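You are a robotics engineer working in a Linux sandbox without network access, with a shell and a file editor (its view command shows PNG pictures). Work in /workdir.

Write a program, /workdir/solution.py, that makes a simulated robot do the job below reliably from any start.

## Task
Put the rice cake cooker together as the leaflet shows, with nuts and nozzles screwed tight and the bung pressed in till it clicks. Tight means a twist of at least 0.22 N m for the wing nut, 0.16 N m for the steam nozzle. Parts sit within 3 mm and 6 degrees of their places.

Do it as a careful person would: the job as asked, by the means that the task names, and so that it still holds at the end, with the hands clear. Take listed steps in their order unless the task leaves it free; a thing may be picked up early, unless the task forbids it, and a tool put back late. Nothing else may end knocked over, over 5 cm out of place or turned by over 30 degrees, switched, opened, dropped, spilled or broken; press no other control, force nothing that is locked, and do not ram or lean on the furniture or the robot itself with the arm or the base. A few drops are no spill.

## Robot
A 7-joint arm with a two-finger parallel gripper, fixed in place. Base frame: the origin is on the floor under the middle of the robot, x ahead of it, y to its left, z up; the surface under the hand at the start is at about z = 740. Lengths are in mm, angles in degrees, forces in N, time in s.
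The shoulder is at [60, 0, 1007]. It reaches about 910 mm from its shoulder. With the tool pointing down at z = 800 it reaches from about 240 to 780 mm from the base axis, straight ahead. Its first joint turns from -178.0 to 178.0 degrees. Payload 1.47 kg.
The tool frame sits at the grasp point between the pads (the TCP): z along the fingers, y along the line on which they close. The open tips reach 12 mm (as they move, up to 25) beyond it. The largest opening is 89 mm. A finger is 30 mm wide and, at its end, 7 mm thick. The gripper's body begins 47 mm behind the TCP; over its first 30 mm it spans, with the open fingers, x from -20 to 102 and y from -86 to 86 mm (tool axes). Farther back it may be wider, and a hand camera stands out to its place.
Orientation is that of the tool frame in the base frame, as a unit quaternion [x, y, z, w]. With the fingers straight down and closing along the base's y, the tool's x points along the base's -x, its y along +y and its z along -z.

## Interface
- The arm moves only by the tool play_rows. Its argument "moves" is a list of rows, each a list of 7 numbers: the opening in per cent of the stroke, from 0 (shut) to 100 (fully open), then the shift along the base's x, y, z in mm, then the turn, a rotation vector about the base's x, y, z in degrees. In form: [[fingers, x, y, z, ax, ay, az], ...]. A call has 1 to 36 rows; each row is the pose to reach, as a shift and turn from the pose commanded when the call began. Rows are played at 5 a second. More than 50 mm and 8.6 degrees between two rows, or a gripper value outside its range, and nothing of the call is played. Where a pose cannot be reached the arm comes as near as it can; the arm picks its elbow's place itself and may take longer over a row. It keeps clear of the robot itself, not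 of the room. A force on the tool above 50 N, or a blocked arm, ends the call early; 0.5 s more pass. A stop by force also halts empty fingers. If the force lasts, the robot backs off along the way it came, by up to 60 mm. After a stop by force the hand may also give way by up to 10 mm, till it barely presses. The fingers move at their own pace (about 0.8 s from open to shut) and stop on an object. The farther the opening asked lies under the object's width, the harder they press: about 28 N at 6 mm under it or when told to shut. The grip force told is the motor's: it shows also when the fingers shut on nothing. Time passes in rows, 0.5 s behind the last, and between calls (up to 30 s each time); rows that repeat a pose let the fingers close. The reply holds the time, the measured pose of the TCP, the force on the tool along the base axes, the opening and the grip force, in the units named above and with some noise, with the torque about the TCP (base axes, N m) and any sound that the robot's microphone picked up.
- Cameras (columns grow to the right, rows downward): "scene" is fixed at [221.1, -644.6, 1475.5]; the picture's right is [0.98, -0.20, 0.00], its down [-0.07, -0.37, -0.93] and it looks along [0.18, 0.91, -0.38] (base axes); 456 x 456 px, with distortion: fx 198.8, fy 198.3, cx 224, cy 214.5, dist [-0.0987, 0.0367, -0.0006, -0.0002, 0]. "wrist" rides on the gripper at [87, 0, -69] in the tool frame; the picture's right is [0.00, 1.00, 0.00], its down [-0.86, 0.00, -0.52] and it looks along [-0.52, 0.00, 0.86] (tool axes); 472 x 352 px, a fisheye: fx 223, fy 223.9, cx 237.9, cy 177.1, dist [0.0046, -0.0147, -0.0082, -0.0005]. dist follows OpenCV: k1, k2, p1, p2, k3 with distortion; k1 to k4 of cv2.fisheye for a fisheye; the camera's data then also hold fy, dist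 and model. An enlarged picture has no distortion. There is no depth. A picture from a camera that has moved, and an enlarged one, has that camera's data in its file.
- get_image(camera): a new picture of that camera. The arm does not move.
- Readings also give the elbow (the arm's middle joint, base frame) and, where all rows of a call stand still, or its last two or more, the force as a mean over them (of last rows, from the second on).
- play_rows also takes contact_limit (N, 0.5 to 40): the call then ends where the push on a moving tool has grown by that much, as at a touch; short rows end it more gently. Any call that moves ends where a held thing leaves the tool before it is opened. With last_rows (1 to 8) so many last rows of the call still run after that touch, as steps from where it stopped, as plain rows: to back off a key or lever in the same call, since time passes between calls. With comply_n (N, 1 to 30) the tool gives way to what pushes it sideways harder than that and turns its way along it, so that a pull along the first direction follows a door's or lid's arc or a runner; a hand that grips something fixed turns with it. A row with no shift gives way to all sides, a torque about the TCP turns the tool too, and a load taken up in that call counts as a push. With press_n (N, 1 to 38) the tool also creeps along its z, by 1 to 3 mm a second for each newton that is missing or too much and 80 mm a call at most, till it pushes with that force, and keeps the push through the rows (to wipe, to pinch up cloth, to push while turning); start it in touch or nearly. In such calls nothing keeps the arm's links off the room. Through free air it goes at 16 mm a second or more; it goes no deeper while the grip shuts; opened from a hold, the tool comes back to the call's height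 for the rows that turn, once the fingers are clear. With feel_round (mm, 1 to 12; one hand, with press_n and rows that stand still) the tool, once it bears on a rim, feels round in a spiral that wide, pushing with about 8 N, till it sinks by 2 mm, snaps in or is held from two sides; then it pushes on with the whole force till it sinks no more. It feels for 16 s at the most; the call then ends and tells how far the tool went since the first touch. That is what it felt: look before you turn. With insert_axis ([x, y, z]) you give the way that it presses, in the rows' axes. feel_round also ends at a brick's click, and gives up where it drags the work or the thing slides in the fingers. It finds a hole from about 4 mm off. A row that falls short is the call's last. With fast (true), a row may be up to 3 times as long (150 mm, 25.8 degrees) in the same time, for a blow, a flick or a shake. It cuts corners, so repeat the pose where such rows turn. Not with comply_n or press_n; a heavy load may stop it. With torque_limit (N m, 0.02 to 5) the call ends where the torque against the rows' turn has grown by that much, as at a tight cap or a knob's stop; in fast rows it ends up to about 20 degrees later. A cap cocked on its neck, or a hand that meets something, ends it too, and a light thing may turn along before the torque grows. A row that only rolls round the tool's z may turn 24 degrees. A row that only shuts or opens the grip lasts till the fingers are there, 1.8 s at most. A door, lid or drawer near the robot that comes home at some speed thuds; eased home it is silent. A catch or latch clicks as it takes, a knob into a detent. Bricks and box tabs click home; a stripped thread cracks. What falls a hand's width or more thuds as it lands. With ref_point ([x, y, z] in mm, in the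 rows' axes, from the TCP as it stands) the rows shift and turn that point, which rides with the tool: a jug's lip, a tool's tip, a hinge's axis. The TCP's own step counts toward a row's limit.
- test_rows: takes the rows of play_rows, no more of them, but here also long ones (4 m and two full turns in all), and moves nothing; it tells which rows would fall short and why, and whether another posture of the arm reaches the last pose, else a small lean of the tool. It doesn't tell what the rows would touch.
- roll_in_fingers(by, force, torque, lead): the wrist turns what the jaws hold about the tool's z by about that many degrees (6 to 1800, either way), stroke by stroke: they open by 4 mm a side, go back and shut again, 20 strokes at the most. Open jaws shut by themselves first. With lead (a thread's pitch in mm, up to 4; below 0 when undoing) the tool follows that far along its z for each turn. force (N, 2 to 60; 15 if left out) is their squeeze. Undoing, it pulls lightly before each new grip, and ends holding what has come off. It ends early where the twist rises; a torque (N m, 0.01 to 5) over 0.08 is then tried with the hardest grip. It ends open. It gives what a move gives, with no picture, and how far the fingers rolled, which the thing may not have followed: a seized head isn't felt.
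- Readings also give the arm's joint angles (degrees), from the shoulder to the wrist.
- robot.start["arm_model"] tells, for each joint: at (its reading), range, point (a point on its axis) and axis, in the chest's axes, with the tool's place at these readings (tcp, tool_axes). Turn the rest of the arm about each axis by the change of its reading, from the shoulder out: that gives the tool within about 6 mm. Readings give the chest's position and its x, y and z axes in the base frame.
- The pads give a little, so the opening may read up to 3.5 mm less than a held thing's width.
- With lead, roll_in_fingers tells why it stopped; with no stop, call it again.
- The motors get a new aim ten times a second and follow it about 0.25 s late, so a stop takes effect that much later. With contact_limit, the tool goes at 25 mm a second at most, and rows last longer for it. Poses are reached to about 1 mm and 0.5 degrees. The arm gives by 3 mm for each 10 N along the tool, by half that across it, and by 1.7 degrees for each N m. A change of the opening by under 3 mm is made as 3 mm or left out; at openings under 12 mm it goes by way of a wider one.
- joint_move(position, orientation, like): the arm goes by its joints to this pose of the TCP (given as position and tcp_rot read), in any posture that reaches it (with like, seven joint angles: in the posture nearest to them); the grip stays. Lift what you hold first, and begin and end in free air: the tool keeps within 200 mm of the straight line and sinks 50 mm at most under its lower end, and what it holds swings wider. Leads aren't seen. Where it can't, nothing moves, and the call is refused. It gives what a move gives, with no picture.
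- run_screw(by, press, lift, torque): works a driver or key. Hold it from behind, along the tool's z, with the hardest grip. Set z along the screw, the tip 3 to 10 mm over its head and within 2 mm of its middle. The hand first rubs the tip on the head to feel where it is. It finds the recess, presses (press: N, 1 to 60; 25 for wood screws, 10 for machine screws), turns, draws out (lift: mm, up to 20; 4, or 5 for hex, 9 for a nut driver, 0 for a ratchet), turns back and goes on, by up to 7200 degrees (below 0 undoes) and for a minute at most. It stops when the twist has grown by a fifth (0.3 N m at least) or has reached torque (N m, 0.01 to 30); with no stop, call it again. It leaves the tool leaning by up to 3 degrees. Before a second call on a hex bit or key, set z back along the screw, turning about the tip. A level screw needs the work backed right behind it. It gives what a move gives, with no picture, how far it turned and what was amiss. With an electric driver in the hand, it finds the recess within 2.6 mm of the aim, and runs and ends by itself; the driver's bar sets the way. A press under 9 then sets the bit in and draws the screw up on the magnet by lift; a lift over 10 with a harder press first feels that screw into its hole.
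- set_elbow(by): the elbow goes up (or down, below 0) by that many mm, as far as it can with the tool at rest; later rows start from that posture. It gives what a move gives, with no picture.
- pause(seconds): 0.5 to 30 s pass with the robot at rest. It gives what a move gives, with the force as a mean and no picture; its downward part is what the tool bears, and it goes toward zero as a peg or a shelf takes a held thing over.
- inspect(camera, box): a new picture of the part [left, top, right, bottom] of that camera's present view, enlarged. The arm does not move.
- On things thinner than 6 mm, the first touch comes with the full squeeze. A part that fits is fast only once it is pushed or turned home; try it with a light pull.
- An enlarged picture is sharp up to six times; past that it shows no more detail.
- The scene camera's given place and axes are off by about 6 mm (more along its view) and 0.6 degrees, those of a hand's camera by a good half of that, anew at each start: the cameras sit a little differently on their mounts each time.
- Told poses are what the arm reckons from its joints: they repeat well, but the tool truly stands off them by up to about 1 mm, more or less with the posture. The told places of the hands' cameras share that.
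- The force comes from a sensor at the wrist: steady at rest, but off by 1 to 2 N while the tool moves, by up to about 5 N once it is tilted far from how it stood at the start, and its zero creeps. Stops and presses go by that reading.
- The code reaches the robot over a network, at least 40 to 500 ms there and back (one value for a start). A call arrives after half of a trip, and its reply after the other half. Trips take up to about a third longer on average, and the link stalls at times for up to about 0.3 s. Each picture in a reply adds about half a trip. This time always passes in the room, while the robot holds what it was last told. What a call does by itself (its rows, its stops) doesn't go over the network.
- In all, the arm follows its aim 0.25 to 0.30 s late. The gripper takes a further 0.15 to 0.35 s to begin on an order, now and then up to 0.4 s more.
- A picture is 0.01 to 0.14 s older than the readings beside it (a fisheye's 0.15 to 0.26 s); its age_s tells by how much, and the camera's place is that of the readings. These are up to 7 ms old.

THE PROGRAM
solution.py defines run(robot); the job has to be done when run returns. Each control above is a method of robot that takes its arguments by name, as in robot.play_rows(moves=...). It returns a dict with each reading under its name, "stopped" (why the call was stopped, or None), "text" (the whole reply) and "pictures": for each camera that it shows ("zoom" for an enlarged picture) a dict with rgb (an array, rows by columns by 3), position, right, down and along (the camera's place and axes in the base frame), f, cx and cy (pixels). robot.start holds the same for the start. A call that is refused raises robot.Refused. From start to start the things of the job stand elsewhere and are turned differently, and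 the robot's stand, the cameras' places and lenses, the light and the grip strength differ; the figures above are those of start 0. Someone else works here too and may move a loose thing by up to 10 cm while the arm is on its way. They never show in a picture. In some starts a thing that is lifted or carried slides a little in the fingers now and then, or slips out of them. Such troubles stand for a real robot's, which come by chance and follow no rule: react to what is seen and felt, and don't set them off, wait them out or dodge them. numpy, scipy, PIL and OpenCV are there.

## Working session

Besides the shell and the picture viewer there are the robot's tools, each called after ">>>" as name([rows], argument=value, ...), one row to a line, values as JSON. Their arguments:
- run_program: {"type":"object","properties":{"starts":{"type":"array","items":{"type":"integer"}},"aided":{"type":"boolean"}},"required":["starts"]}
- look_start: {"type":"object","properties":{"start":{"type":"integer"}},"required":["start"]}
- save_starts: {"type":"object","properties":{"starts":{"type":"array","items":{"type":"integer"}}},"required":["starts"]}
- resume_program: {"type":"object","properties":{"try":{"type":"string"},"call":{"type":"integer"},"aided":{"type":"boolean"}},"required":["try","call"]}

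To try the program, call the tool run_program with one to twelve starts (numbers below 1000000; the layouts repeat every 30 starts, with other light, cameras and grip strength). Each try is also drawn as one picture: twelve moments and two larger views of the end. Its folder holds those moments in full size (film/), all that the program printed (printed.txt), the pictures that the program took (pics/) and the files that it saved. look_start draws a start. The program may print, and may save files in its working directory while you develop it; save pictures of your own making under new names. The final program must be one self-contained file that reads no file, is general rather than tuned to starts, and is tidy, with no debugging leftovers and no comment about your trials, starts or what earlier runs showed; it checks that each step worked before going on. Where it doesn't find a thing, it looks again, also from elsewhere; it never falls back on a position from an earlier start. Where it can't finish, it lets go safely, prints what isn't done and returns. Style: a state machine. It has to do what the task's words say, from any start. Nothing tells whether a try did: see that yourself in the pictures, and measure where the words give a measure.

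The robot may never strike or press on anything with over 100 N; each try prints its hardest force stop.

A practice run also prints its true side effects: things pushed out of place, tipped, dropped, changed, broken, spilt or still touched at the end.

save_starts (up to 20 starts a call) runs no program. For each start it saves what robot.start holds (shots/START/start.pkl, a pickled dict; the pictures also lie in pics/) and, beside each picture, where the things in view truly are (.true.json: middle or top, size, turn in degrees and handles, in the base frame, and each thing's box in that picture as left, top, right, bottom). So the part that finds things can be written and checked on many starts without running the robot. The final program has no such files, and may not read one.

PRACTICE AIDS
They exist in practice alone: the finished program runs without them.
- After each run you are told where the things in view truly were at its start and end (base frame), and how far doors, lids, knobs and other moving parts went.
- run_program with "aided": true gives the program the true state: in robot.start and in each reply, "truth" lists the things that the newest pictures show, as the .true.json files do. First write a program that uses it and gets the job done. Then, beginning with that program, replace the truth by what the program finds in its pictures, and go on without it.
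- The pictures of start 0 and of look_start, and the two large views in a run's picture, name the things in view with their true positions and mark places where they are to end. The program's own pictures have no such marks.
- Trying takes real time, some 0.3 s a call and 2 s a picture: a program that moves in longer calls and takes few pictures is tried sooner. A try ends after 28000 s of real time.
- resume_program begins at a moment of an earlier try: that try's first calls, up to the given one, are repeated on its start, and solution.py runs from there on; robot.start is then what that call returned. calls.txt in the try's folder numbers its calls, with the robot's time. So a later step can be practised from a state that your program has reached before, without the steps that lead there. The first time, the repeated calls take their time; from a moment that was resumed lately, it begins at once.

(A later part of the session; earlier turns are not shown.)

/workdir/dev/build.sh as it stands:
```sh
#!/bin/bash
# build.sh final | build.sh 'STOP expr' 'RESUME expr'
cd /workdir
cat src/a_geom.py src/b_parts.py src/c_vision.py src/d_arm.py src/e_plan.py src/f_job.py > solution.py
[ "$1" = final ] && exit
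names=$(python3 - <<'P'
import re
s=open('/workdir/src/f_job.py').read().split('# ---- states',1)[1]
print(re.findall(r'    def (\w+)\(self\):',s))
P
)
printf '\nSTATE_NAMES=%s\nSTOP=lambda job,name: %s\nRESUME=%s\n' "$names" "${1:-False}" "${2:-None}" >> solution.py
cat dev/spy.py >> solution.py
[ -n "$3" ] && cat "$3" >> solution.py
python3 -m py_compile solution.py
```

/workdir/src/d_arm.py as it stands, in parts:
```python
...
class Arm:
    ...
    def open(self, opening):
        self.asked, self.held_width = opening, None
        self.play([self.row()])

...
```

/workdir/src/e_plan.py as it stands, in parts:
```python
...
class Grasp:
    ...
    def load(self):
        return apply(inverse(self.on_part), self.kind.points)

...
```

>>> run_program(starts=[0,1,2,3,4,5,6,7,8,9,10,11], aided=true)

```text
start 0: the program ran to its end; ended at 25 s after 17 calls; force stops 0; side effects: none; picture: runs/032_start0/film.png
truly, at the start (base frame, mm): cooker drum middle [530.0, 440.0, 800.0], turned -41.0 degrees; splash plate middle [775.0, 261.0, 786.0], turned 54.0 degrees; sealing ring middle [655.0, 77.0, 744.0], turned 140.0 degrees; cooker lid middle [397.0, 722.0, 755.0], turned -58.0 degrees; bamboo tube middle [135.0, 515.0, 795.0], turned -98.0 degrees; bamboo tube middle [260.0, 526.0, 795.0], turned -170.0 degrees; bamboo tube middle [98.0, 600.0, 795.0], turned -29.0 degrees; wing nut middle [292.0, 427.0, 748.0], turned -16.0 degrees; wing nut middle [570.0, 175.0, 748.0], turned 125.0 degrees; steam nozzle middle [453.0, 283.0, 751.0], turned -125.0 degrees; steam nozzle middle [390.0, 335.0, 751.0], turned 158.0 degrees; steam nozzle middle [339.0, 382.0, 751.0], turned -58.0 degrees; filler bung middle [605.0, 265.0, 755.0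], turned 169.0 degrees
truly, at the end (base frame, mm): cooker drum middle [530.0, 440.0, 800.0], turned -41.0 degrees; splash plate middle [775.0, 261.0, 786.0], turned 54.0 degrees; sealing ring middle [655.0, 77.0, 744.0], turned 140.0 degrees; cooker lid middle [397.0, 722.0, 755.0], turned -58.0 degrees; bamboo tube middle [135.0, 515.0, 795.0], turned -98.0 degrees; bamboo tube middle [260.0, 526.0, 795.0], turned -170.0 degrees; bamboo tube middle [98.0, 600.0, 795.0], turned -29.0 degrees; wing nut middle [292.0, 427.0, 748.0], turned -16.0 degrees; steam nozzle middle [453.0, 283.0, 751.0], turned -125.0 degrees; steam nozzle middle [390.0, 335.0, 751.0], turned 158.0 degrees; steam nozzle middle [339.0, 382.0, 751.0], turned -58.0 degrees
Trouble in survey: the arm was stopped: it fell short
Trouble in survey: the arm was stopped: it fell short

start 1: the program ran to its end; ended at 360 s after 279 calls; force stops 0; side effects: bumbong lid is still touched; picture: runs/032_start1/film.png
truly, at the start (base frame, mm): cooker drum middle [507.0, 46.0, 800.0], turned -95.0 degrees; splash plate middle [595.0, -190.0, 786.0], turned -93.0 degrees; sealing ring middle [400.0, -257.0, 744.0], turned 17.0 degrees; cooker lid middle [589.0, 364.0, 755.0], turned -95.0 degrees; bamboo tube middle [319.0, 434.0, 795.0], turned 19.0 degrees; bamboo tube middle [410.0, 418.0, 795.0], turned -5.0 degrees; bamboo tube middle [329.0, 354.0, 795.0], turned 97.0 degrees; wing nut middle [421.0, 234.0, 748.0], turned -140.0 degrees; wing nut middle [337.0, 48.0, 748.0], turned -11.0 degrees; steam nozzle middle [349.0, 139.0, 751.0], turned 160.0 degrees; steam nozzle middle [291.0, 122.0, 751.0], turned 116.0 degrees; steam nozzle middle [317.0, -66.0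, 751.0], turned 40.0 degrees; filler bung middle [541.0, -343.0, 755.0], turned -85.0 degrees
truly, at the end (base frame, mm): cooker drum middle [507.0, 46.0, 800.0], turned -95.0 degrees; sealing ring middle [507.0, 43.0, 844.0], turned 61.0 degrees; cooker lid middle [507.0, 41.0, 877.0], turned -90.0 degrees; bamboo tube middle [319.0, 434.0, 795.0], turned 19.0 degrees; bamboo tube middle [410.0, 418.0, 795.0], turned -5.0 degrees; bamboo tube middle [329.0, 354.0, 795.0], turned 97.0 degrees; wing nut middle [421.0, 234.0, 748.0], turned -140.0 degrees; wing nut middle [337.0, 48.0, 748.0], turned -11.0 degrees; steam nozzle middle [349.0, 139.0, 751.0], turned 160.0 degrees; steam nozzle middle [291.0, 122.0, 751.0], turned 116.0 degrees; steam nozzle middle [317.0, -66.0, 751.0], turned 40.0 degrees; filler bung middle [541.0, -343.0, 755.0], turned -85.0 degrees; cooker leaflet middle [813.0, -156.0, 873.0], turned -86.0 degrees
Trouble in pick: the part slipped out of the fingers
Trouble in insert: the lid does not go onto its seat

start 2: the program ran to its end; ended at 16 s after 13 calls; force stops 0; side effects: none; picture: runs/032_start2/film.png
truly, at the start (base frame, mm): cooker drum middle [345.0, 490.0, 800.0], turned -45.0 degrees; splash plate middle [585.0, 391.0, 786.0], turned 48.0 degrees; sealing ring middle [430.0, 255.0, 744.0], turned 43.0 degrees; cooker lid middle [287.0, 792.0, 755.0], turned -33.0 degrees; bamboo tube middle [-17.0, 715.0, 795.0], turned 25.0 degrees; bamboo tube middle [149.0, 625.0, 795.0], turned 151.0 degrees; bamboo tube middle [76.0, 673.0, 795.0], turned -30.0 degrees; wing nut middle [100.0, 508.0, 748.0], turned -151.0 degrees; wing nut middle [612.0, 188.0, 748.0], turned -151.0 degrees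; steam nozzle middle [283.0, 314.0, 751.0], turned -99.0 degrees; steam nozzle middle [84.0, 583.0, 751.0], turned -39.0 degrees; steam nozzle middle [158.0, 463.0, 751.0], turned -94.0 degrees; filler bung middle [720.0, 275.0, 755.0], turned -79.0 degrees
truly, at the end (base frame, mm): cooker drum middle [345.0, 490.0, 800.0], turned -45.0 degrees; splash plate middle [585.0, 391.0, 786.0], turned 48.0 degrees; sealing ring middle [430.0, 255.0, 744.0], turned 43.0 degrees; cooker lid middle [287.0, 792.0, 755.0], turned -33.0 degrees; bamboo tube middle [-17.0, 715.0, 795.0], turned 25.0 degrees; bamboo tube middle [149.0, 625.0, 795.0], turned 151.0 degrees; bamboo tube middle [76.0, 673.0, 795.0], turned -30.0 degrees; wing nut middle [100.0, 508.0, 748.0], turned -151.0 degrees; wing nut middle [612.0, 188.0, 748.0], turned -151.0 degrees; steam nozzle middle [283.0, 314.0, 751.0], turned -99.0 degrees; steam nozzle middle [84.0, 583.0, 751.0], turned -39.0 degrees; steam nozzle middle [158.0, 463.0, 751.0], turned -94.0 degrees; filler bung middle [720.0, 275.0, 755.0], turned -79.0 degrees
Trouble in survey: the arm was stopped: it fell short
Trouble in survey: the arm was stopped: it fell short

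start 3: the program ran to its end; ended at 180 s after 129 calls; force stops 0; side effects: none; picture: runs/032_start3/film.png
truly, at the start (base frame, mm): cooker drum middle [461.0, 392.0, 800.0], turned -47.0 degrees; splash plate middle [671.0, 296.0, 786.0], turned -49.0 degrees; sealing ring middle [566.0, 148.0, 744.0], turned -45.0 degrees; cooker lid middle [324.0, 653.0, 755.0], turned -108.0 degrees; bamboo tube middle [109.0, 523.0, 795.0], turned -153.0 degrees; bamboo tube middle [175.0, 394.0, 795.0], turned -147.0 degrees; bamboo tube middle [229.0, 498.0, 795.0], turned 1.0 degrees; wing nut middle [263.0, 422.0, 748.0], turned 32.0 degrees; wing nut middle [399.0, 203.0, 751.0], turned -10.0 degrees; steam nozzle middle [340.0, 259.0, 751.0], turned 159.0 degrees; steam nozzle middle [301.0, 330.0, 751.0], turned -117.0 degrees; steam nozzle middle [483.0, 67.0, 751.0], turned 21.0 degrees; filler bung middle [702.0, 94.0, 755.0], turned -54.0 degrees
truly, at the end (base frame, mm): cooker drum middle [461.0, 392.0, 800.0], turned -47.0 degrees; sealing ring middle [463.0, 390.0, 844.0], turned -12.0 degrees; cooker lid middle [463.0, 390.0, 863.0], turned -47.0 degrees; bamboo tube middle [109.0, 523.0, 795.0], turned -153.0 degrees; bamboo tube middle [175.0, 394.0, 795.0], turned -147.0 degrees; bamboo tube middle [229.0, 498.0, 795.0], turned 1.0 degrees; wing nut middle [263.0, 422.0, 748.0], turned 32.0 degrees; wing nut middle [399.0, 203.0, 751.0], turned -10.0 degrees; steam nozzle middle [340.0, 259.0, 751.0], turned 159.0 degrees; steam nozzle middle [301.0, 330.0, 751.0], turned -117.0 degrees; steam nozzle middle [483.0, 67.0, 751.0], turned 21.0 degrees; filler bung middle [702.0, 94.0, 755.0], turned -54.0 degrees;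 cooker leaflet middle [840.0, 477.0, 873.0], turned -55.0 degrees

start 4: the program ran to its end; ended at 274 s after 174 calls; force stops 0; side effects: none; picture: runs/032_start4/film.png
truly, at the start (base frame, mm): cooker drum middle [470.0, 123.0, 800.0], turned -179.0 degrees; splash plate middle [550.0, -78.0, 786.0], turned -92.0 degrees; sealing ring middle [348.0, -211.0, 744.0], turned -162.0 degrees; cooker lid middle [530.0, 502.0, 755.0], turned 143.0 degrees; bamboo tube middle [425.0, 279.0, 795.0], turned 65.0 degrees; bamboo tube middle [299.0, 456.0, 795.0], turned -99.0 degrees; bamboo tube middle [288.0, 523.0, 795.0], turned 119.0 degrees; wing nut middle [349.0, -50.0, 748.0], turned -114.0 degrees; wing nut middle [292.0, -6.0, 748.0], turned -28.0 degrees; steam nozzle middle [267.0, 323.0, 751.0], turned 160.0 degrees; steam nozzle middle [336.0, 369.0, 751.0], turned 30.0 degrees; steam nozzle middle [506.0, 296.0, 751.0], turned -44.0 degrees; filler bung middle [495.0, -240.0, 755.0], turned -137.0 degrees
truly, at the end (base frame, mm): cooker drum middle [470.0, 123.0, 800.0], turned -179.0 degrees; sealing ring middle [467.0, 122.0, 844.0], turned -115.0 degrees; cooker lid middle [467.0, 122.0, 863.0], turned -179.0 degrees; bamboo tube middle [425.0, 279.0, 795.0], turned 65.0 degrees; bamboo tube middle [299.0, 456.0, 795.0], turned -99.0 degrees; bamboo tube middle [288.0, 523.0, 795.0], turned 119.0 degrees; wing nut middle [349.0, -50.0, 748.0], turned -114.0 degrees; wing nut middle [292.0, -6.0, 748.0], turned -28.0 degrees; steam nozzle middle [267.0, 323.0, 751.0], turned 160.0 degrees; steam nozzle middle [336.0, 369.0, 751.0], turned 30.0 degrees; steam nozzle middle [506.0, 296.0, 751.0], turned -44.0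 degrees; filler bung middle [495.0, -240.0, 755.0], turned -137.0 degrees; cooker leaflet middle [756.0, -128.0, 873.0], turned -82.0 degrees
Trouble in pick: the sealing ring is not where it was

start 5: the program ran to its end; ended at 22 s after 18 calls; force stops 0; side effects: none; picture: runs/032_start5/film.png
truly, at the start (base frame, mm): cooker drum middle [332.0, 412.0, 800.0], turned -45.0 degrees; splash plate middle [567.0, 323.0, 786.0], turned -38.0 degrees; sealing ring middle [444.0, 162.0, 744.0], turned -34.0 degrees; cooker lid middle [227.0, 692.0, 755.0], turned -28.0 degrees; bamboo tube middle [411.0, 566.0, 795.0], turned -137.0 degrees; bamboo tube middle [134.0, 372.0, 795.0], turned 56.0 degrees; bamboo tube middle [88.0, 536.0, 795.0], turned 168.0 degrees; wing nut middle [25.0, 580.0, 748.0], turned -65.0 degrees; wing nut middle [286.0, 219.0, 748.0], turned -13.0 degrees; steam nozzle middle [113.0, 475.0, 751.0], turned -172.0 degrees; steam nozzle middle [204.0, 320.0, 751.0], turned -81.0 degrees; steam nozzle middle [151.0, 516.0, 751.0], turned -167.0 degrees; filler bung middle [677.0, 181.0, 755.0], turned -92.0 degrees
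truly, at the end (base frame, mm): cooker drum middle [332.0, 412.0, 800.0], turned -45.0 degrees; splash plate middle [567.0, 323.0, 786.0], turned -38.0 degrees; sealing ring middle [444.0, 162.0, 744.0], turned -34.0 degrees; cooker lid middle [227.0, 692.0, 755.0], turned -28.0 degrees; bamboo tube middle [411.0, 566.0, 795.0], turned -137.0 degrees; bamboo tube middle [134.0, 372.0, 795.0], turned 56.0 degrees; bamboo tube middle [88.0, 536.0, 795.0], turned 168.0 degrees; wing nut middle [25.0, 580.0, 748.0], turned -65.0 degrees; wing nut middle [286.0, 219.0, 748.0], turned -13.0 degrees; steam nozzle middle [113.0, 475.0, 751.0], turned -172.0 degrees; steam nozzle middle [204.0, 320.0, 751.0], turned -81.0 degrees; steam nozzle middle [151.0, 516.0, 751.0], turned -167.0 degrees; filler bung middle [677.0, 181.0, 755.0], turned -92.0 degrees
Trouble in survey: the arm was stopped: it fell short
Trouble in survey: the arm was stopped: it fell short

start 6: the program ran to its end; ended at 13 s after 11 calls; force stops 0; side effects: none; picture: runs/032_start6/film.png
truly, at the start (base frame, mm): cooker drum middle [404.0, 479.0, 800.0], turned -138.0 degrees; splash plate middle [577.0, 325.0, 786.0], turned -134.0 degrees; sealing ring middle [460.0, 184.0, 744.0], turned -45.0 degrees; cooker lid middle [205.0, 749.0, 755.0], turned 168.0 degrees; bamboo tube middle [104.0, 444.0, 795.0], turned 62.0 degrees; bamboo tube middle [93.0, 606.0, 795.0], turned -141.0 degrees; bamboo tube middle [98.0, 536.0, 795.0], turned 15.0 degrees; wing nut middle [21.0, 495.0, 748.0], turned 98.0 degrees; wing nut middle [717.0, 170.0, 748.0], turned -27.0 degrees; steam nozzle middle [218.0, 409.0, 751.0], turned 177.0 degrees; steam nozzle middle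 [184.0, 503.0, 751.0], turned -30.0 degrees; steam nozzle middle [319.0, 224.0, 751.0], turned -43.0 degrees; filler bung middle [646.0, 155.0, 755.0], turned -138.0 degrees
truly, at the end (base frame, mm): cooker drum middle [404.0, 479.0, 800.0], turned -138.0 degrees; splash plate middle [577.0, 325.0, 786.0], turned -134.0 degrees; sealing ring middle [460.0, 184.0, 744.0], turned -45.0 degrees; cooker lid middle [205.0, 749.0, 755.0], turned 168.0 degrees; bamboo tube middle [104.0, 444.0, 795.0], turned 62.0 degrees; bamboo tube middle [93.0, 606.0, 795.0], turned -141.0 degrees; bamboo tube middle [98.0, 536.0, 795.0], turned 15.0 degrees; wing nut middle [21.0, 495.0, 748.0], turned 98.0 degrees; wing nut middle [717.0, 170.0, 748.0], turned -27.0 degrees; steam nozzle middle [218.0, 409.0, 751.0], turned 177.0 degrees; steam nozzle middle [184.0, 503.0, 751.0], turned -30.0 degrees; steam nozzle middle [319.0, 224.0, 751.0], turned -43.0 degrees; filler bung middle [646.0, 155.0, 755.0], turned -138.0 degrees
Trouble in survey: the arm was stopped: it fell short
Trouble in survey: the arm was stopped: it fell short

start 7: the program ran to its end; ended at 185 s after 131 calls; force stops 0; side effects: none; picture: runs/032_start7/film.png
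truly, at the start (base frame, mm): cooker drum middle [340.0, -348.0, 800.0], turned -134.0 degrees; splash plate middle [236.0, -583.0, 786.0], turned -132.0 degrees; sealing ring middle [66.0, -465.0, 744.0], turned -156.0 degrees; cooker lid middle [663.0, -279.0, 755.0], turned 140.0 degrees; bamboo tube middle [532.0, -82.0, 795.0], turned -41.0 degrees; bamboo tube middle [497.0, 15.0, 795.0], turned -76.0 degrees; bamboo tube middle [550.0, -163.0, 795.0], turned 86.0 degrees; wing nut middle [397.0, -156.0, 748.0], turned 148.0 degrees; wing nut middle [319.0, -161.0, 748.0], turned -143.0 degrees; steam nozzle middle [444.0, -478.0, 751.0], turned 156.0 degrees; steam nozzle middle [463.0, -180.0, 751.0], turned -159.0 degrees; steam nozzle middle [455.0, -105.0, 751.0], turned 70.0 degrees; filler bung middle [215.0, -740.0, 755.0], turned -68.0 degrees
truly, at the end (base frame, mm): cooker drum middle [340.0, -348.0, 800.0], turned -134.0 degrees; cooker lid middle [337.0, -350.0, 863.0], turned 45.0 degrees; bamboo tube middle [497.0, 15.0, 795.0], turned -76.0 degrees; bamboo tube middle [550.0, -163.0, 795.0], turned 86.0 degrees; wing nut middle [397.0, -156.0, 748.0], turned 148.0 degrees; wing nut middle [319.0, -161.0, 748.0], turned -143.0 degrees; steam nozzle middle [444.0, -478.0, 751.0], turned 156.0 degrees; steam nozzle middle [463.0, -180.0, 751.0], turned -159.0 degrees; steam nozzle middle [455.0, -105.0, 751.0], turned 70.0 degrees; filler bung middle [215.0, -740.0, 755.0], turned -68.0 degrees; cooker leaflet middle [397.0, -785.0, 873.0], turned -130.0 degrees

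start 8: the program ran to its end; ended at 15 s after 14 calls; force stops 0; side effects: none; picture: runs/032_start8/film.png
truly, at the start (base frame, mm): cooker drum middle [426.0, 399.0, 800.0], turned -55.0 degrees; splash plate middle [619.0, 277.0, 786.0], turned 135.0 degrees; sealing ring middle [606.0, 24.0, 744.0], turned 28.0 degrees; cooker lid middle [296.0, 692.0, 755.0], turned -147.0 degrees; bamboo tube middle [153.0, 440.0, 795.0], turned 142.0 degrees; bamboo tube middle [24.0, 555.0, 795.0], turned 58.0 degrees; bamboo tube middle [117.0, 601.0, 795.0], turned 122.0 degrees; wing nut middle [42.0, 473.0, 748.0], turned 151.0 degrees; wing nut middle [407.0, 170.0, 751.0], turned 18.0 degrees; steam nozzle middle [285.0, 286.0, 751.0], turned -78.0 degrees; steam nozzle middle [186.0, 494.0, 751.0], turned 23.0 degrees; steam nozzle middle [187.0, 351.0, 751.0], turned -163.0 degrees; filler bung middle [535.0, 157.0, 755.0], turned -53.0 degrees
truly, at the end (base frame, mm): cooker drum middle [426.0, 399.0, 800.0], turned -55.0 degrees; splash plate middle [619.0, 277.0, 786.0], turned 135.0 degrees; sealing ring middle [606.0, 24.0, 744.0], turned 28.0 degrees; cooker lid middle [296.0, 692.0, 755.0], turned -147.0 degrees; bamboo tube middle [153.0, 440.0, 795.0], turned 142.0 degrees; bamboo tube middle [24.0, 555.0, 795.0], turned 58.0 degrees; bamboo tube middle [117.0, 601.0, 795.0], turned 122.0 degrees; wing nut middle [42.0, 473.0, 748.0], turned 151.0 degrees; wing nut middle [407.0, 170.0, 751.0], turned 18.0 degrees; steam nozzle middle [285.0, 286.0, 751.0], turned -78.0 degrees; steam nozzle middle [186.0, 494.0, 751.0], turned 23.0 degrees; steam nozzle middle [187.0, 351.0, 751.0], turned -163.0 degrees; filler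 bung middle [535.0, 157.0, 755.0], turned -53.0 degrees
Trouble in survey: the arm was stopped: it fell short
Trouble in survey: the arm was stopped: it fell short

start 9: the program ran to its end; ended at 22 s after 17 calls; force stops 0; side effects: none; picture: runs/032_start9/film.png
truly, at the start (base frame, mm): cooker drum middle [310.0, 464.0, 800.0], turned 137.0 degrees; splash plate middle [566.0, 395.0, 786.0], turned -43.0 degrees; sealing ring middle [455.0, 228.0, 744.0], turned -150.0 degrees; cooker lid middle [173.0, 779.0, 755.0], turned -148.0 degrees; bamboo tube middle [-68.0, 685.0, 795.0], turned 36.0 degrees; bamboo tube middle [26.0, 611.0, 795.0], turned -99.0 degrees; bamboo tube middle [180.0, 567.0, 795.0], turned -138.0 degrees; wing nut middle [26.0, 528.0, 748.0], turned -9.0 degrees; wing nut middle [120.0, 601.0, 748.0], turned 13.0 degrees; steam nozzle middle [53.0, 456.0, 751.0], turned 167.0 degrees; steam nozzle middle [193.0, 351.0, 751.0], turned 80.0 degrees; steam nozzle middle [122.0, 406.0, 751.0], turned 91.0 degrees; filler bung middle [622.0, 173.0, 755.0], turned -96.0 degrees
truly, at the end (base frame, mm): cooker drum middle [310.0, 464.0, 800.0], turned 137.0 degrees; splash plate middle [566.0, 395.0, 786.0], turned -43.0 degrees; sealing ring middle [455.0, 228.0, 744.0], turned -150.0 degrees; cooker lid middle [173.0, 779.0, 755.0], turned -148.0 degrees; bamboo tube middle [-68.0, 685.0, 795.0], turned 36.0 degrees; bamboo tube middle [26.0, 611.0, 795.0], turned -99.0 degrees; bamboo tube middle [180.0, 567.0, 795.0], turned -138.0 degrees; wing nut middle [26.0, 528.0, 748.0], turned -9.0 degrees; wing nut middle [120.0, 601.0, 748.0], turned 13.0 degrees; steam nozzle middle [53.0, 456.0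, 751.0], turned 167.0 degrees; filler bung middle [622.0, 173.0, 755.0], turned -96.0 degrees
Trouble in survey: the arm was stopped: it fell short
Trouble in survey: the arm was stopped: it fell short

start 10: the program ran to its end; ended at 20 s after 14 calls; force stops 0; side effects: none; picture: runs/032_start10/film.png
truly, at the start (base frame, mm): cooker drum middle [449.0, 440.0, 800.0], turned -134.0 degrees; splash plate middle [706.0, 323.0, 786.0], turned 67.0 degrees; sealing ring middle [496.0, 133.0, 744.0], turned 129.0 degrees; cooker lid middle [287.0, 715.0, 755.0], turned -22.0 degrees; bamboo tube middle [254.0, 494.0, 795.0], turned -84.0 degrees; bamboo tube middle [82.0, 589.0, 795.0], turned -72.0 degrees; bamboo tube middle [154.0, 592.0, 795.0], turned -129.0 degrees; wing nut middle [120.0, 512.0, 748.0], turned 42.0 degrees; wing nut middle [650.0, 163.0, 748.0], turned 43.0 degrees; steam nozzle middle [205.0, 358.0, 751.0], turned -151.0 degrees; steam nozzle middle [157.0, 442.0, 751.0], turned 98.0 degrees; steam nozzle middle [328.0, 240.0, 751.0], turned -166.0 degrees; filler bung middle [723.0, 110.0, 755.0], turned 67.0 degrees
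truly, at the end (base frame, mm): cooker drum middle [449.0, 440.0, 800.0], turned -134.0 degrees; splash plate middle [706.0, 323.0, 786.0], turned 67.0 degrees; sealing ring middle [496.0, 133.0, 744.0], turned 129.0 degrees; cooker lid middle [287.0, 715.0, 755.0], turned -22.0 degrees; bamboo tube middle [254.0, 494.0, 795.0], turned -84.0 degrees; bamboo tube middle [82.0, 589.0, 795.0], turned -72.0 degrees; bamboo tube middle [154.0, 592.0, 795.0], turned -129.0 degrees; wing nut middle [120.0, 512.0, 748.0], turned 42.0 degrees; wing nut middle [650.0, 163.0, 748.0], turned 43.0 degrees; steam nozzle middle [205.0, 358.0, 751.0], turned -151.0 degrees; steam nozzle middle [157.0, 442.0, 751.0], turned 98.0 degrees; steam nozzle middle [328.0, 240.0, 751.0], turned -166.0 degrees; filler bung middle [723.0, 110.0, 755.0], turned 67.0 degrees
Trouble in survey: the arm was stopped: it fell short
Trouble in survey: the arm was stopped: it fell short

start 11: the program ran to its end; ended at 30 s after 24 calls; force stops 0; side effects: none; picture: runs/032_start11/film.png
truly, at the start (base frame, mm): cooker drum middle [451.0, 313.0, 800.0], turned -45.0 degrees; splash plate middle [713.0, 227.0, 786.0], turned 45.0 degrees; sealing ring middle [669.0, -23.0, 744.0], turned -29.0 degrees; cooker lid middle [308.0, 605.0, 755.0], turned -119.0 degrees; bamboo tube middle [148.0, 413.0, 795.0], turned -79.0 degrees; bamboo tube middle [238.0, 323.0, 795.0], turned -136.0 degrees; bamboo tube middle [179.0, 502.0, 795.0], turned -64.0 degrees; wing nut middle [472.0, 94.0, 748.0], turned 130.0 degrees; wing nut middle [570.0, 108.0, 748.0], turned -148.0 degrees; steam nozzle middle [627.0, 385.0, 751.0], turned 63.0 degrees; steam nozzle middle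 [546.0, 163.0, 751.0], turned -102.0 degrees; steam nozzle middle [277.0, 238.0, 751.0], turned -101.0 degrees; filler bung middle [845.0, 93.0, 755.0], turned -67.0 degrees
truly, at the end (base frame, mm): cooker drum middle [451.0, 313.0, 800.0], turned -45.0 degrees; splash plate middle [713.0, 227.0, 786.0], turned 45.0 degrees; sealing ring middle [669.0, -23.0, 744.0], turned -29.0 degrees; cooker lid middle [308.0, 605.0, 755.0], turned -119.0 degrees; bamboo tube middle [148.0, 413.0, 795.0], turned -79.0 degrees; bamboo tube middle [238.0, 323.0, 795.0], turned -136.0 degrees; bamboo tube middle [179.0, 502.0, 795.0], turned -64.0 degrees; wing nut middle [472.0, 94.0, 748.0], turned 130.0 degrees; wing nut middle [570.0, 108.0, 748.0], turned -148.0 degrees; steam nozzle middle [627.0, 385.0, 751.0], turned 63.0 degrees; steam nozzle middle [546.0, 163.0, 751.0], turned -102.0 degrees; steam nozzle middle [277.0, 238.0, 751.0], turned -101.0 degrees; filler bung middle [845.0, 93.0, 755.0], turned -67.0 degrees
Trouble in survey: the arm was stopped: it fell short
Trouble in survey: the arm was stopped: it fell short
```

```bash
cd /workdir; cut -c1-260 runs/032_start0/log.txt; echo; cut -c1-260 runs/032_start6/log.txt; grep -c REFUSED runs/032_*/log.txt; cat runs/032_start6/calls.txt
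```

```text
== #0 t0 survey seat None 
  #1 t1.0 play 1 [100.0, 0.0, 0.0, 0.0, 0.0, 0.0, 0.0]  p[442.8, 272.1, 1118.3] w88.8 F[0.06, -0.03, -0.04] M0.0 q[34, -1, 1, 93, 0, 88, -145]  
  #2 t4.9 join    p[451.5, 277.4, 1125.6] w88.8 F[-0.1, 0.3, -0.2] M-0.01 q[35, -22, 0, 125, 0, 46, 0]  
  #5 t9.5 join    p[222.5, 451.7, 1126.2] w88.8 F[-0.5, 0.0, -0.2] M-0.03 q[68, -22, 2, 125, 1, 46, -1]  
  #8 t13.9 join    p[-66.6, 463.3, 1125.8] w88.8 F[0.1, 0.3, 0.0] M0.02 q[102, -22, 3, 125, 2, 46, -2]  
  #11 joint_move REFUSED it found no way there; nothing moved
  #12 t17.9 play 4 [100.0, -91.2, -35.3, 0.0, -0.0, -0.0, 11.6]  p[-158.0, 427.5, 1125.6] w88.8 F[-0.2, 0.3, -0.2] M-0.01 q[107, -23, 8, 125, 5, 46, -4]  
  #13 t20.3 play 4 [100.0, -82.0, -52.8, 0.4, -0.1, 0.1, 11.7]  p[-208.7, 394.8, 1126.3] w88.8 F[-0.1, 0.2, -0.3] M0.01 q[172, -30, -38, 124, -29, 52, 21]  {'out of reach, approached as far as the arm can': "row 3 (row 3: the arm would meet the robot's body; s
!! TROUBLE survey the arm was stopped: it fell short
== #13 t20.3 recover seat None 
  #14 t22.3 play 1 [100.0, 0.0, 0.0, 0.0, 0.0, 0.0, 0.0]  p[-209.7, 394.1, 1126.3] w88.8 F[0.03, 0.28, -0.24] M0.01 q[172, -30, -38, 124, -29, 52, 21]  
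== #14 t22.3 survey seat None 
  #15 t23.4 play 1 [100.0, 0.0, 0.0, 0.0, 0.0, 0.0, 0.0]  p[-209.5, 393.9, 1126.2] w88.8 F[0.24, 0.2, -0.09] M0.04 q[172, -30, -38, 124, -29, 52, 21]  
  #16 joint_move REFUSED it found no way there; nothing moved
  #17 t24.9 play 3 [100.0, -44.7, -22.2, 19.1, 2.0, -0.4, 5.5]  p[-209.5, 393.9, 1126.2] w88.8 F[0.2, 0.3, -0.1] M0.02 q[172, -30, -38, 124, -29, 52, 21]  {'out of reach, approached as far as the arm can': "row 1 (row 1: the arm would meet the robot's body; sh
!! TROUBLE survey the arm was stopped: it fell short
== #17 t24.9 recover seat None 

== #0 t0 survey seat None 
  #1 t0.9 play 1 [100.0, 0.0, 0.0, 0.0, 0.0, 0.0, 0.0]  p[-49.6, 460.1, 1128.7] w88.8 F[0.03, 0.01, -0.03] M-0.01 q[102, 0, 1, 90, 0, 90, -76]  
  #2 t3.4 join    p[-50.7, 467.0, 1125.9] w88.8 F[-0.1, 0.5, 0.2] M0.0 q[100, -23, 3, 125, 2, 46, -1]  
  #5 joint_move REFUSED it found no way there; nothing moved
  #6 t7.1 play 4 [100.0, -92.2, -32.3, 0.0, -0.1, -0.0, 11.7]  p[-143.8, 434.9, 1126.7] w88.8 F[0.0, 0.9, 0.4] M0.02 q[105, -23, 8, 125, 5, 47, -4]  
  #7 t9.7 play 4 [100.0, -83.1, -50.2, -0.7, 0.1, 0.1, 11.6]  p[-206.9, 395.8, 1125.0] w88.8 F[0.1, 0.4, 0.0] M0.03 q[171, -30, -37, 124, -28, 52, 21]  {'out of reach, approached as far as the arm can': "row 4 (row 4: the arm would meet the robot's body; short
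!! TROUBLE survey the arm was stopped: it fell short
== #7 t9.7 recover seat None 
  #8 t10.7 play 1 [100.0, 0.0, 0.0, 0.0, 0.0, 0.0, 0.0]  p[-206.7, 395.8, 1125.1] w88.8 F[0.02, 0.43, 0.12] M0.03 q[170, -30, -37, 124, -28, 52, 21]  
== #8 t10.7 survey seat None 
  #9 t11.7 play 1 [100.0, 0.0, 0.0, 0.0, 0.0, 0.0, 0.0]  p[-206.7, 395.9, 1125.0] w88.8 F[0.0, 0.42, 0.13] M0.02 q[170, -30, -37, 124, -28, 52, 21]  
  #10 joint_move REFUSED it found no way there; nothing moved
  #11 t13.0 play 3 [100.0, -44.1, -20.9, 19.1, 2.0, -0.3, 5.2]  p[-206.7, 395.8, 1125.1] w88.8 F[0.0, 0.4, 0.1] M0.02 q[170, -30, -37, 124, -28, 52, 21]  {'out of reach, approached as far as the arm can': "row 1 (row 1: the arm would meet the robot's body; sho
!! TROUBLE survey the arm was stopped: it fell short
== #11 t13.0 recover seat None 
runs/032_start0/log.txt:2
runs/032_start1/log.txt:0
runs/032_start10/log.txt:2
runs/032_start11/log.txt:2
runs/032_start2/log.txt:2
runs/032_start3/log.txt:0
runs/032_start4/log.txt:0
runs/032_start5/log.txt:2
runs/032_start6/log.txt:2
runs/032_start7/log.txt:0
runs/032_start8/log.txt:2
runs/032_start9/log.txt:2
1 0.9 s play_rows
2 3.4 s joint_move
3 4.7 s pause
4 5.0 s inspect
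5 7.1 s play_rows
6 9.7 s play_rows
7 10.7 s play_rows
8 11.7 s play_rows
9 13.0 s play_rows
```

```bash
cd /workdir; python3 - <<'E'
import cv2,numpy as np,glob,json
ims=[]
for s in (0,7,1):
    f=glob.glob(f'shots/{s}/pics/*scene.png')[0]
    im=cv2.imread(f); j=json.load(open(f[:-4]+'.json')); print(s,{k:j[k] for k in('position','along')})
    ims.append(cv2.resize(im,None,fx=1.45,fy=1.45,interpolation=cv2.INTER_CUBIC))
cv2.imwrite('tmp/a.png',np.hstack(ims))
E
grep -h "out of reach" runs/032_*/log.txt | sed 's/.*p\[/p[/' | cut -c1-260 | awk 'NR%2' ; python3 - <<'E'
import pickle
for s in range(20):
    st=pickle.load(open(f'/workdir/shots/{s}/start.pkl','rb')); print(s,st['position'],st['joint angles'][0],end='; ')
E
```

```text
0 {'position': [221.1, -644.6, 1475.5], 'along': [0.1838, 0.908, -0.3766]}
7 {'position': [51.0, -498.0, 1472.3], 'along': [0.1756, 0.3515, -0.9196]}
1 {'position': [52.8, -645.8, 1314.7], 'along': [0.4826, 0.7169, -0.5032]}
p[-208.7, 394.8, 1126.3] w88.8 F[-0.1, 0.2, -0.3] M0.01 q[172, -30, -38, 124, -29, 52, 21]  {'out of reach, approached as far as the arm can': "row 3 (row 3: the arm would meet the robot's body; short by 12.0 mm and 1.0 degrees)"}
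p[-207.9, 396.4, 1125.8] w88.8 F[-0.1, -0.2, 0.0] M-0.01 q[171, -30, -37, 124, -29, 52, 21]  {'out of reach, approached as far as the arm can': "row 4 (row 4: the arm would meet the robot's body; short by 24.0 mm and 3.0 degrees)"}
p[-182.9, 413.5, 1126.5] w88.7 F[-0.1, -0.4, -0.3] M-0.02 q[87, -26, 27, 125, 19, 48, -14]  {'out of reach, approached as far as the arm can': "row 1 (row 1: the arm would meet the robot's body; short by 21.0 mm and 3.0 degrees)"}
p[-187.7, 410.6, 1126.2] w88.8 F[-0.1, 0.1, -0.5] M0.0 q[81, -28, 33, 124, 24, 50, -18]  {'out of reach, approached as far as the arm can': "row 1 (row 1: the arm would meet the robot's body; short by 23.0 mm and 3.0 degrees)"}
p[-209.8, 395.4, 1125.6] w88.8 F[-1.1, -0.5, 0.0] M-0.09 q[172, -30, -38, 124, -29, 52, 21]  {'out of reach, approached as far as the arm can': "row 4 (row 4: the arm would meet the robot's body; short by 11.0 mm and 1.0 degrees)"}
p[-209.6, 395.4, 1125.6] w88.8 F[-1.0, 0.0, 0.0] M-0.07 q[172, -30, -38, 124, -29, 52, 21]  {'out of reach, approached as far as the arm can': "row 1 (row 1: the arm would meet the robot's body; short by 18.0 mm and 2.0 degrees)"}
p[-206.7, 395.8, 1125.1] w88.8 F[0.0, 0.4, 0.1] M0.02 q[170, -30, -37, 124, -28, 52, 21]  {'out of reach, approached as far as the arm can': "row 1 (row 1: the arm would meet the robot's body; short by 17.0 mm and 2.0 degrees)"}
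p[-210.5, 395.4, 1126.1] w88.9 F[-0.5, -0.3, 0.6] M-0.03 q[172, -30, -38, 124, -29, 52, 21]  {'out of reach, approached as far as the arm can': "row 1 (row 1: the arm would meet the robot's body; short by 22.0 mm and 3.0 degrees)"}
p[-205.7, 397.3, 1126.1] w88.8 F[0.1, 0.0, 0.1] M0.01 q[170, -30, -37, 124, -28, 51, 20]  {'out of reach, approached as far as the arm can': "row 3 (row 3: the arm would meet the robot's body; short by 12.0 mm and 1.0 degrees)"}
0 [442.9, 272.0, 1118.3] 34.5; 1 [396.9, -237.2, 1055.6] -40.4; 2 [2.8, 426.6, 1081.0] 96.7; 3 [455.6, 77.6, 1061.1] 88.2; 4 [381.4, 88.9, 1129.3] 80.9; 5 [407.6, 219.7, 1056.2] 54.5; 6 [-49.5, 460.1, 1128.7] 102.3; 7 [416.4, -200.7, 1074.2] -44.0; 8 [149.3, 454.2, 1075.6] 78.2; 9 [386.2, 344.4, 1066.6] 43.7; 10 [238.0, 454.8, 1127.8] 68.1; 11 [372.2, 18.6, 1106.3] 75.9; 12 [382.4, 17.2, 1069.6] 77.2; 13 [451.4, 224.5, 1091.8] 30.0; 14 [375.5, 109.5, 1123.0] 68.3; 15 [294.0, 443.4, 1030.4] 61.1; 16 [41.9, 520.8, 1024.2] 91.5; 17 [390.8, 23.4, 1044.7] 72.5; 18 [282.2, 389.1, 1042.2] 59.8; 19 [384.9, 97.1, 1111.2] 86.3; 
```

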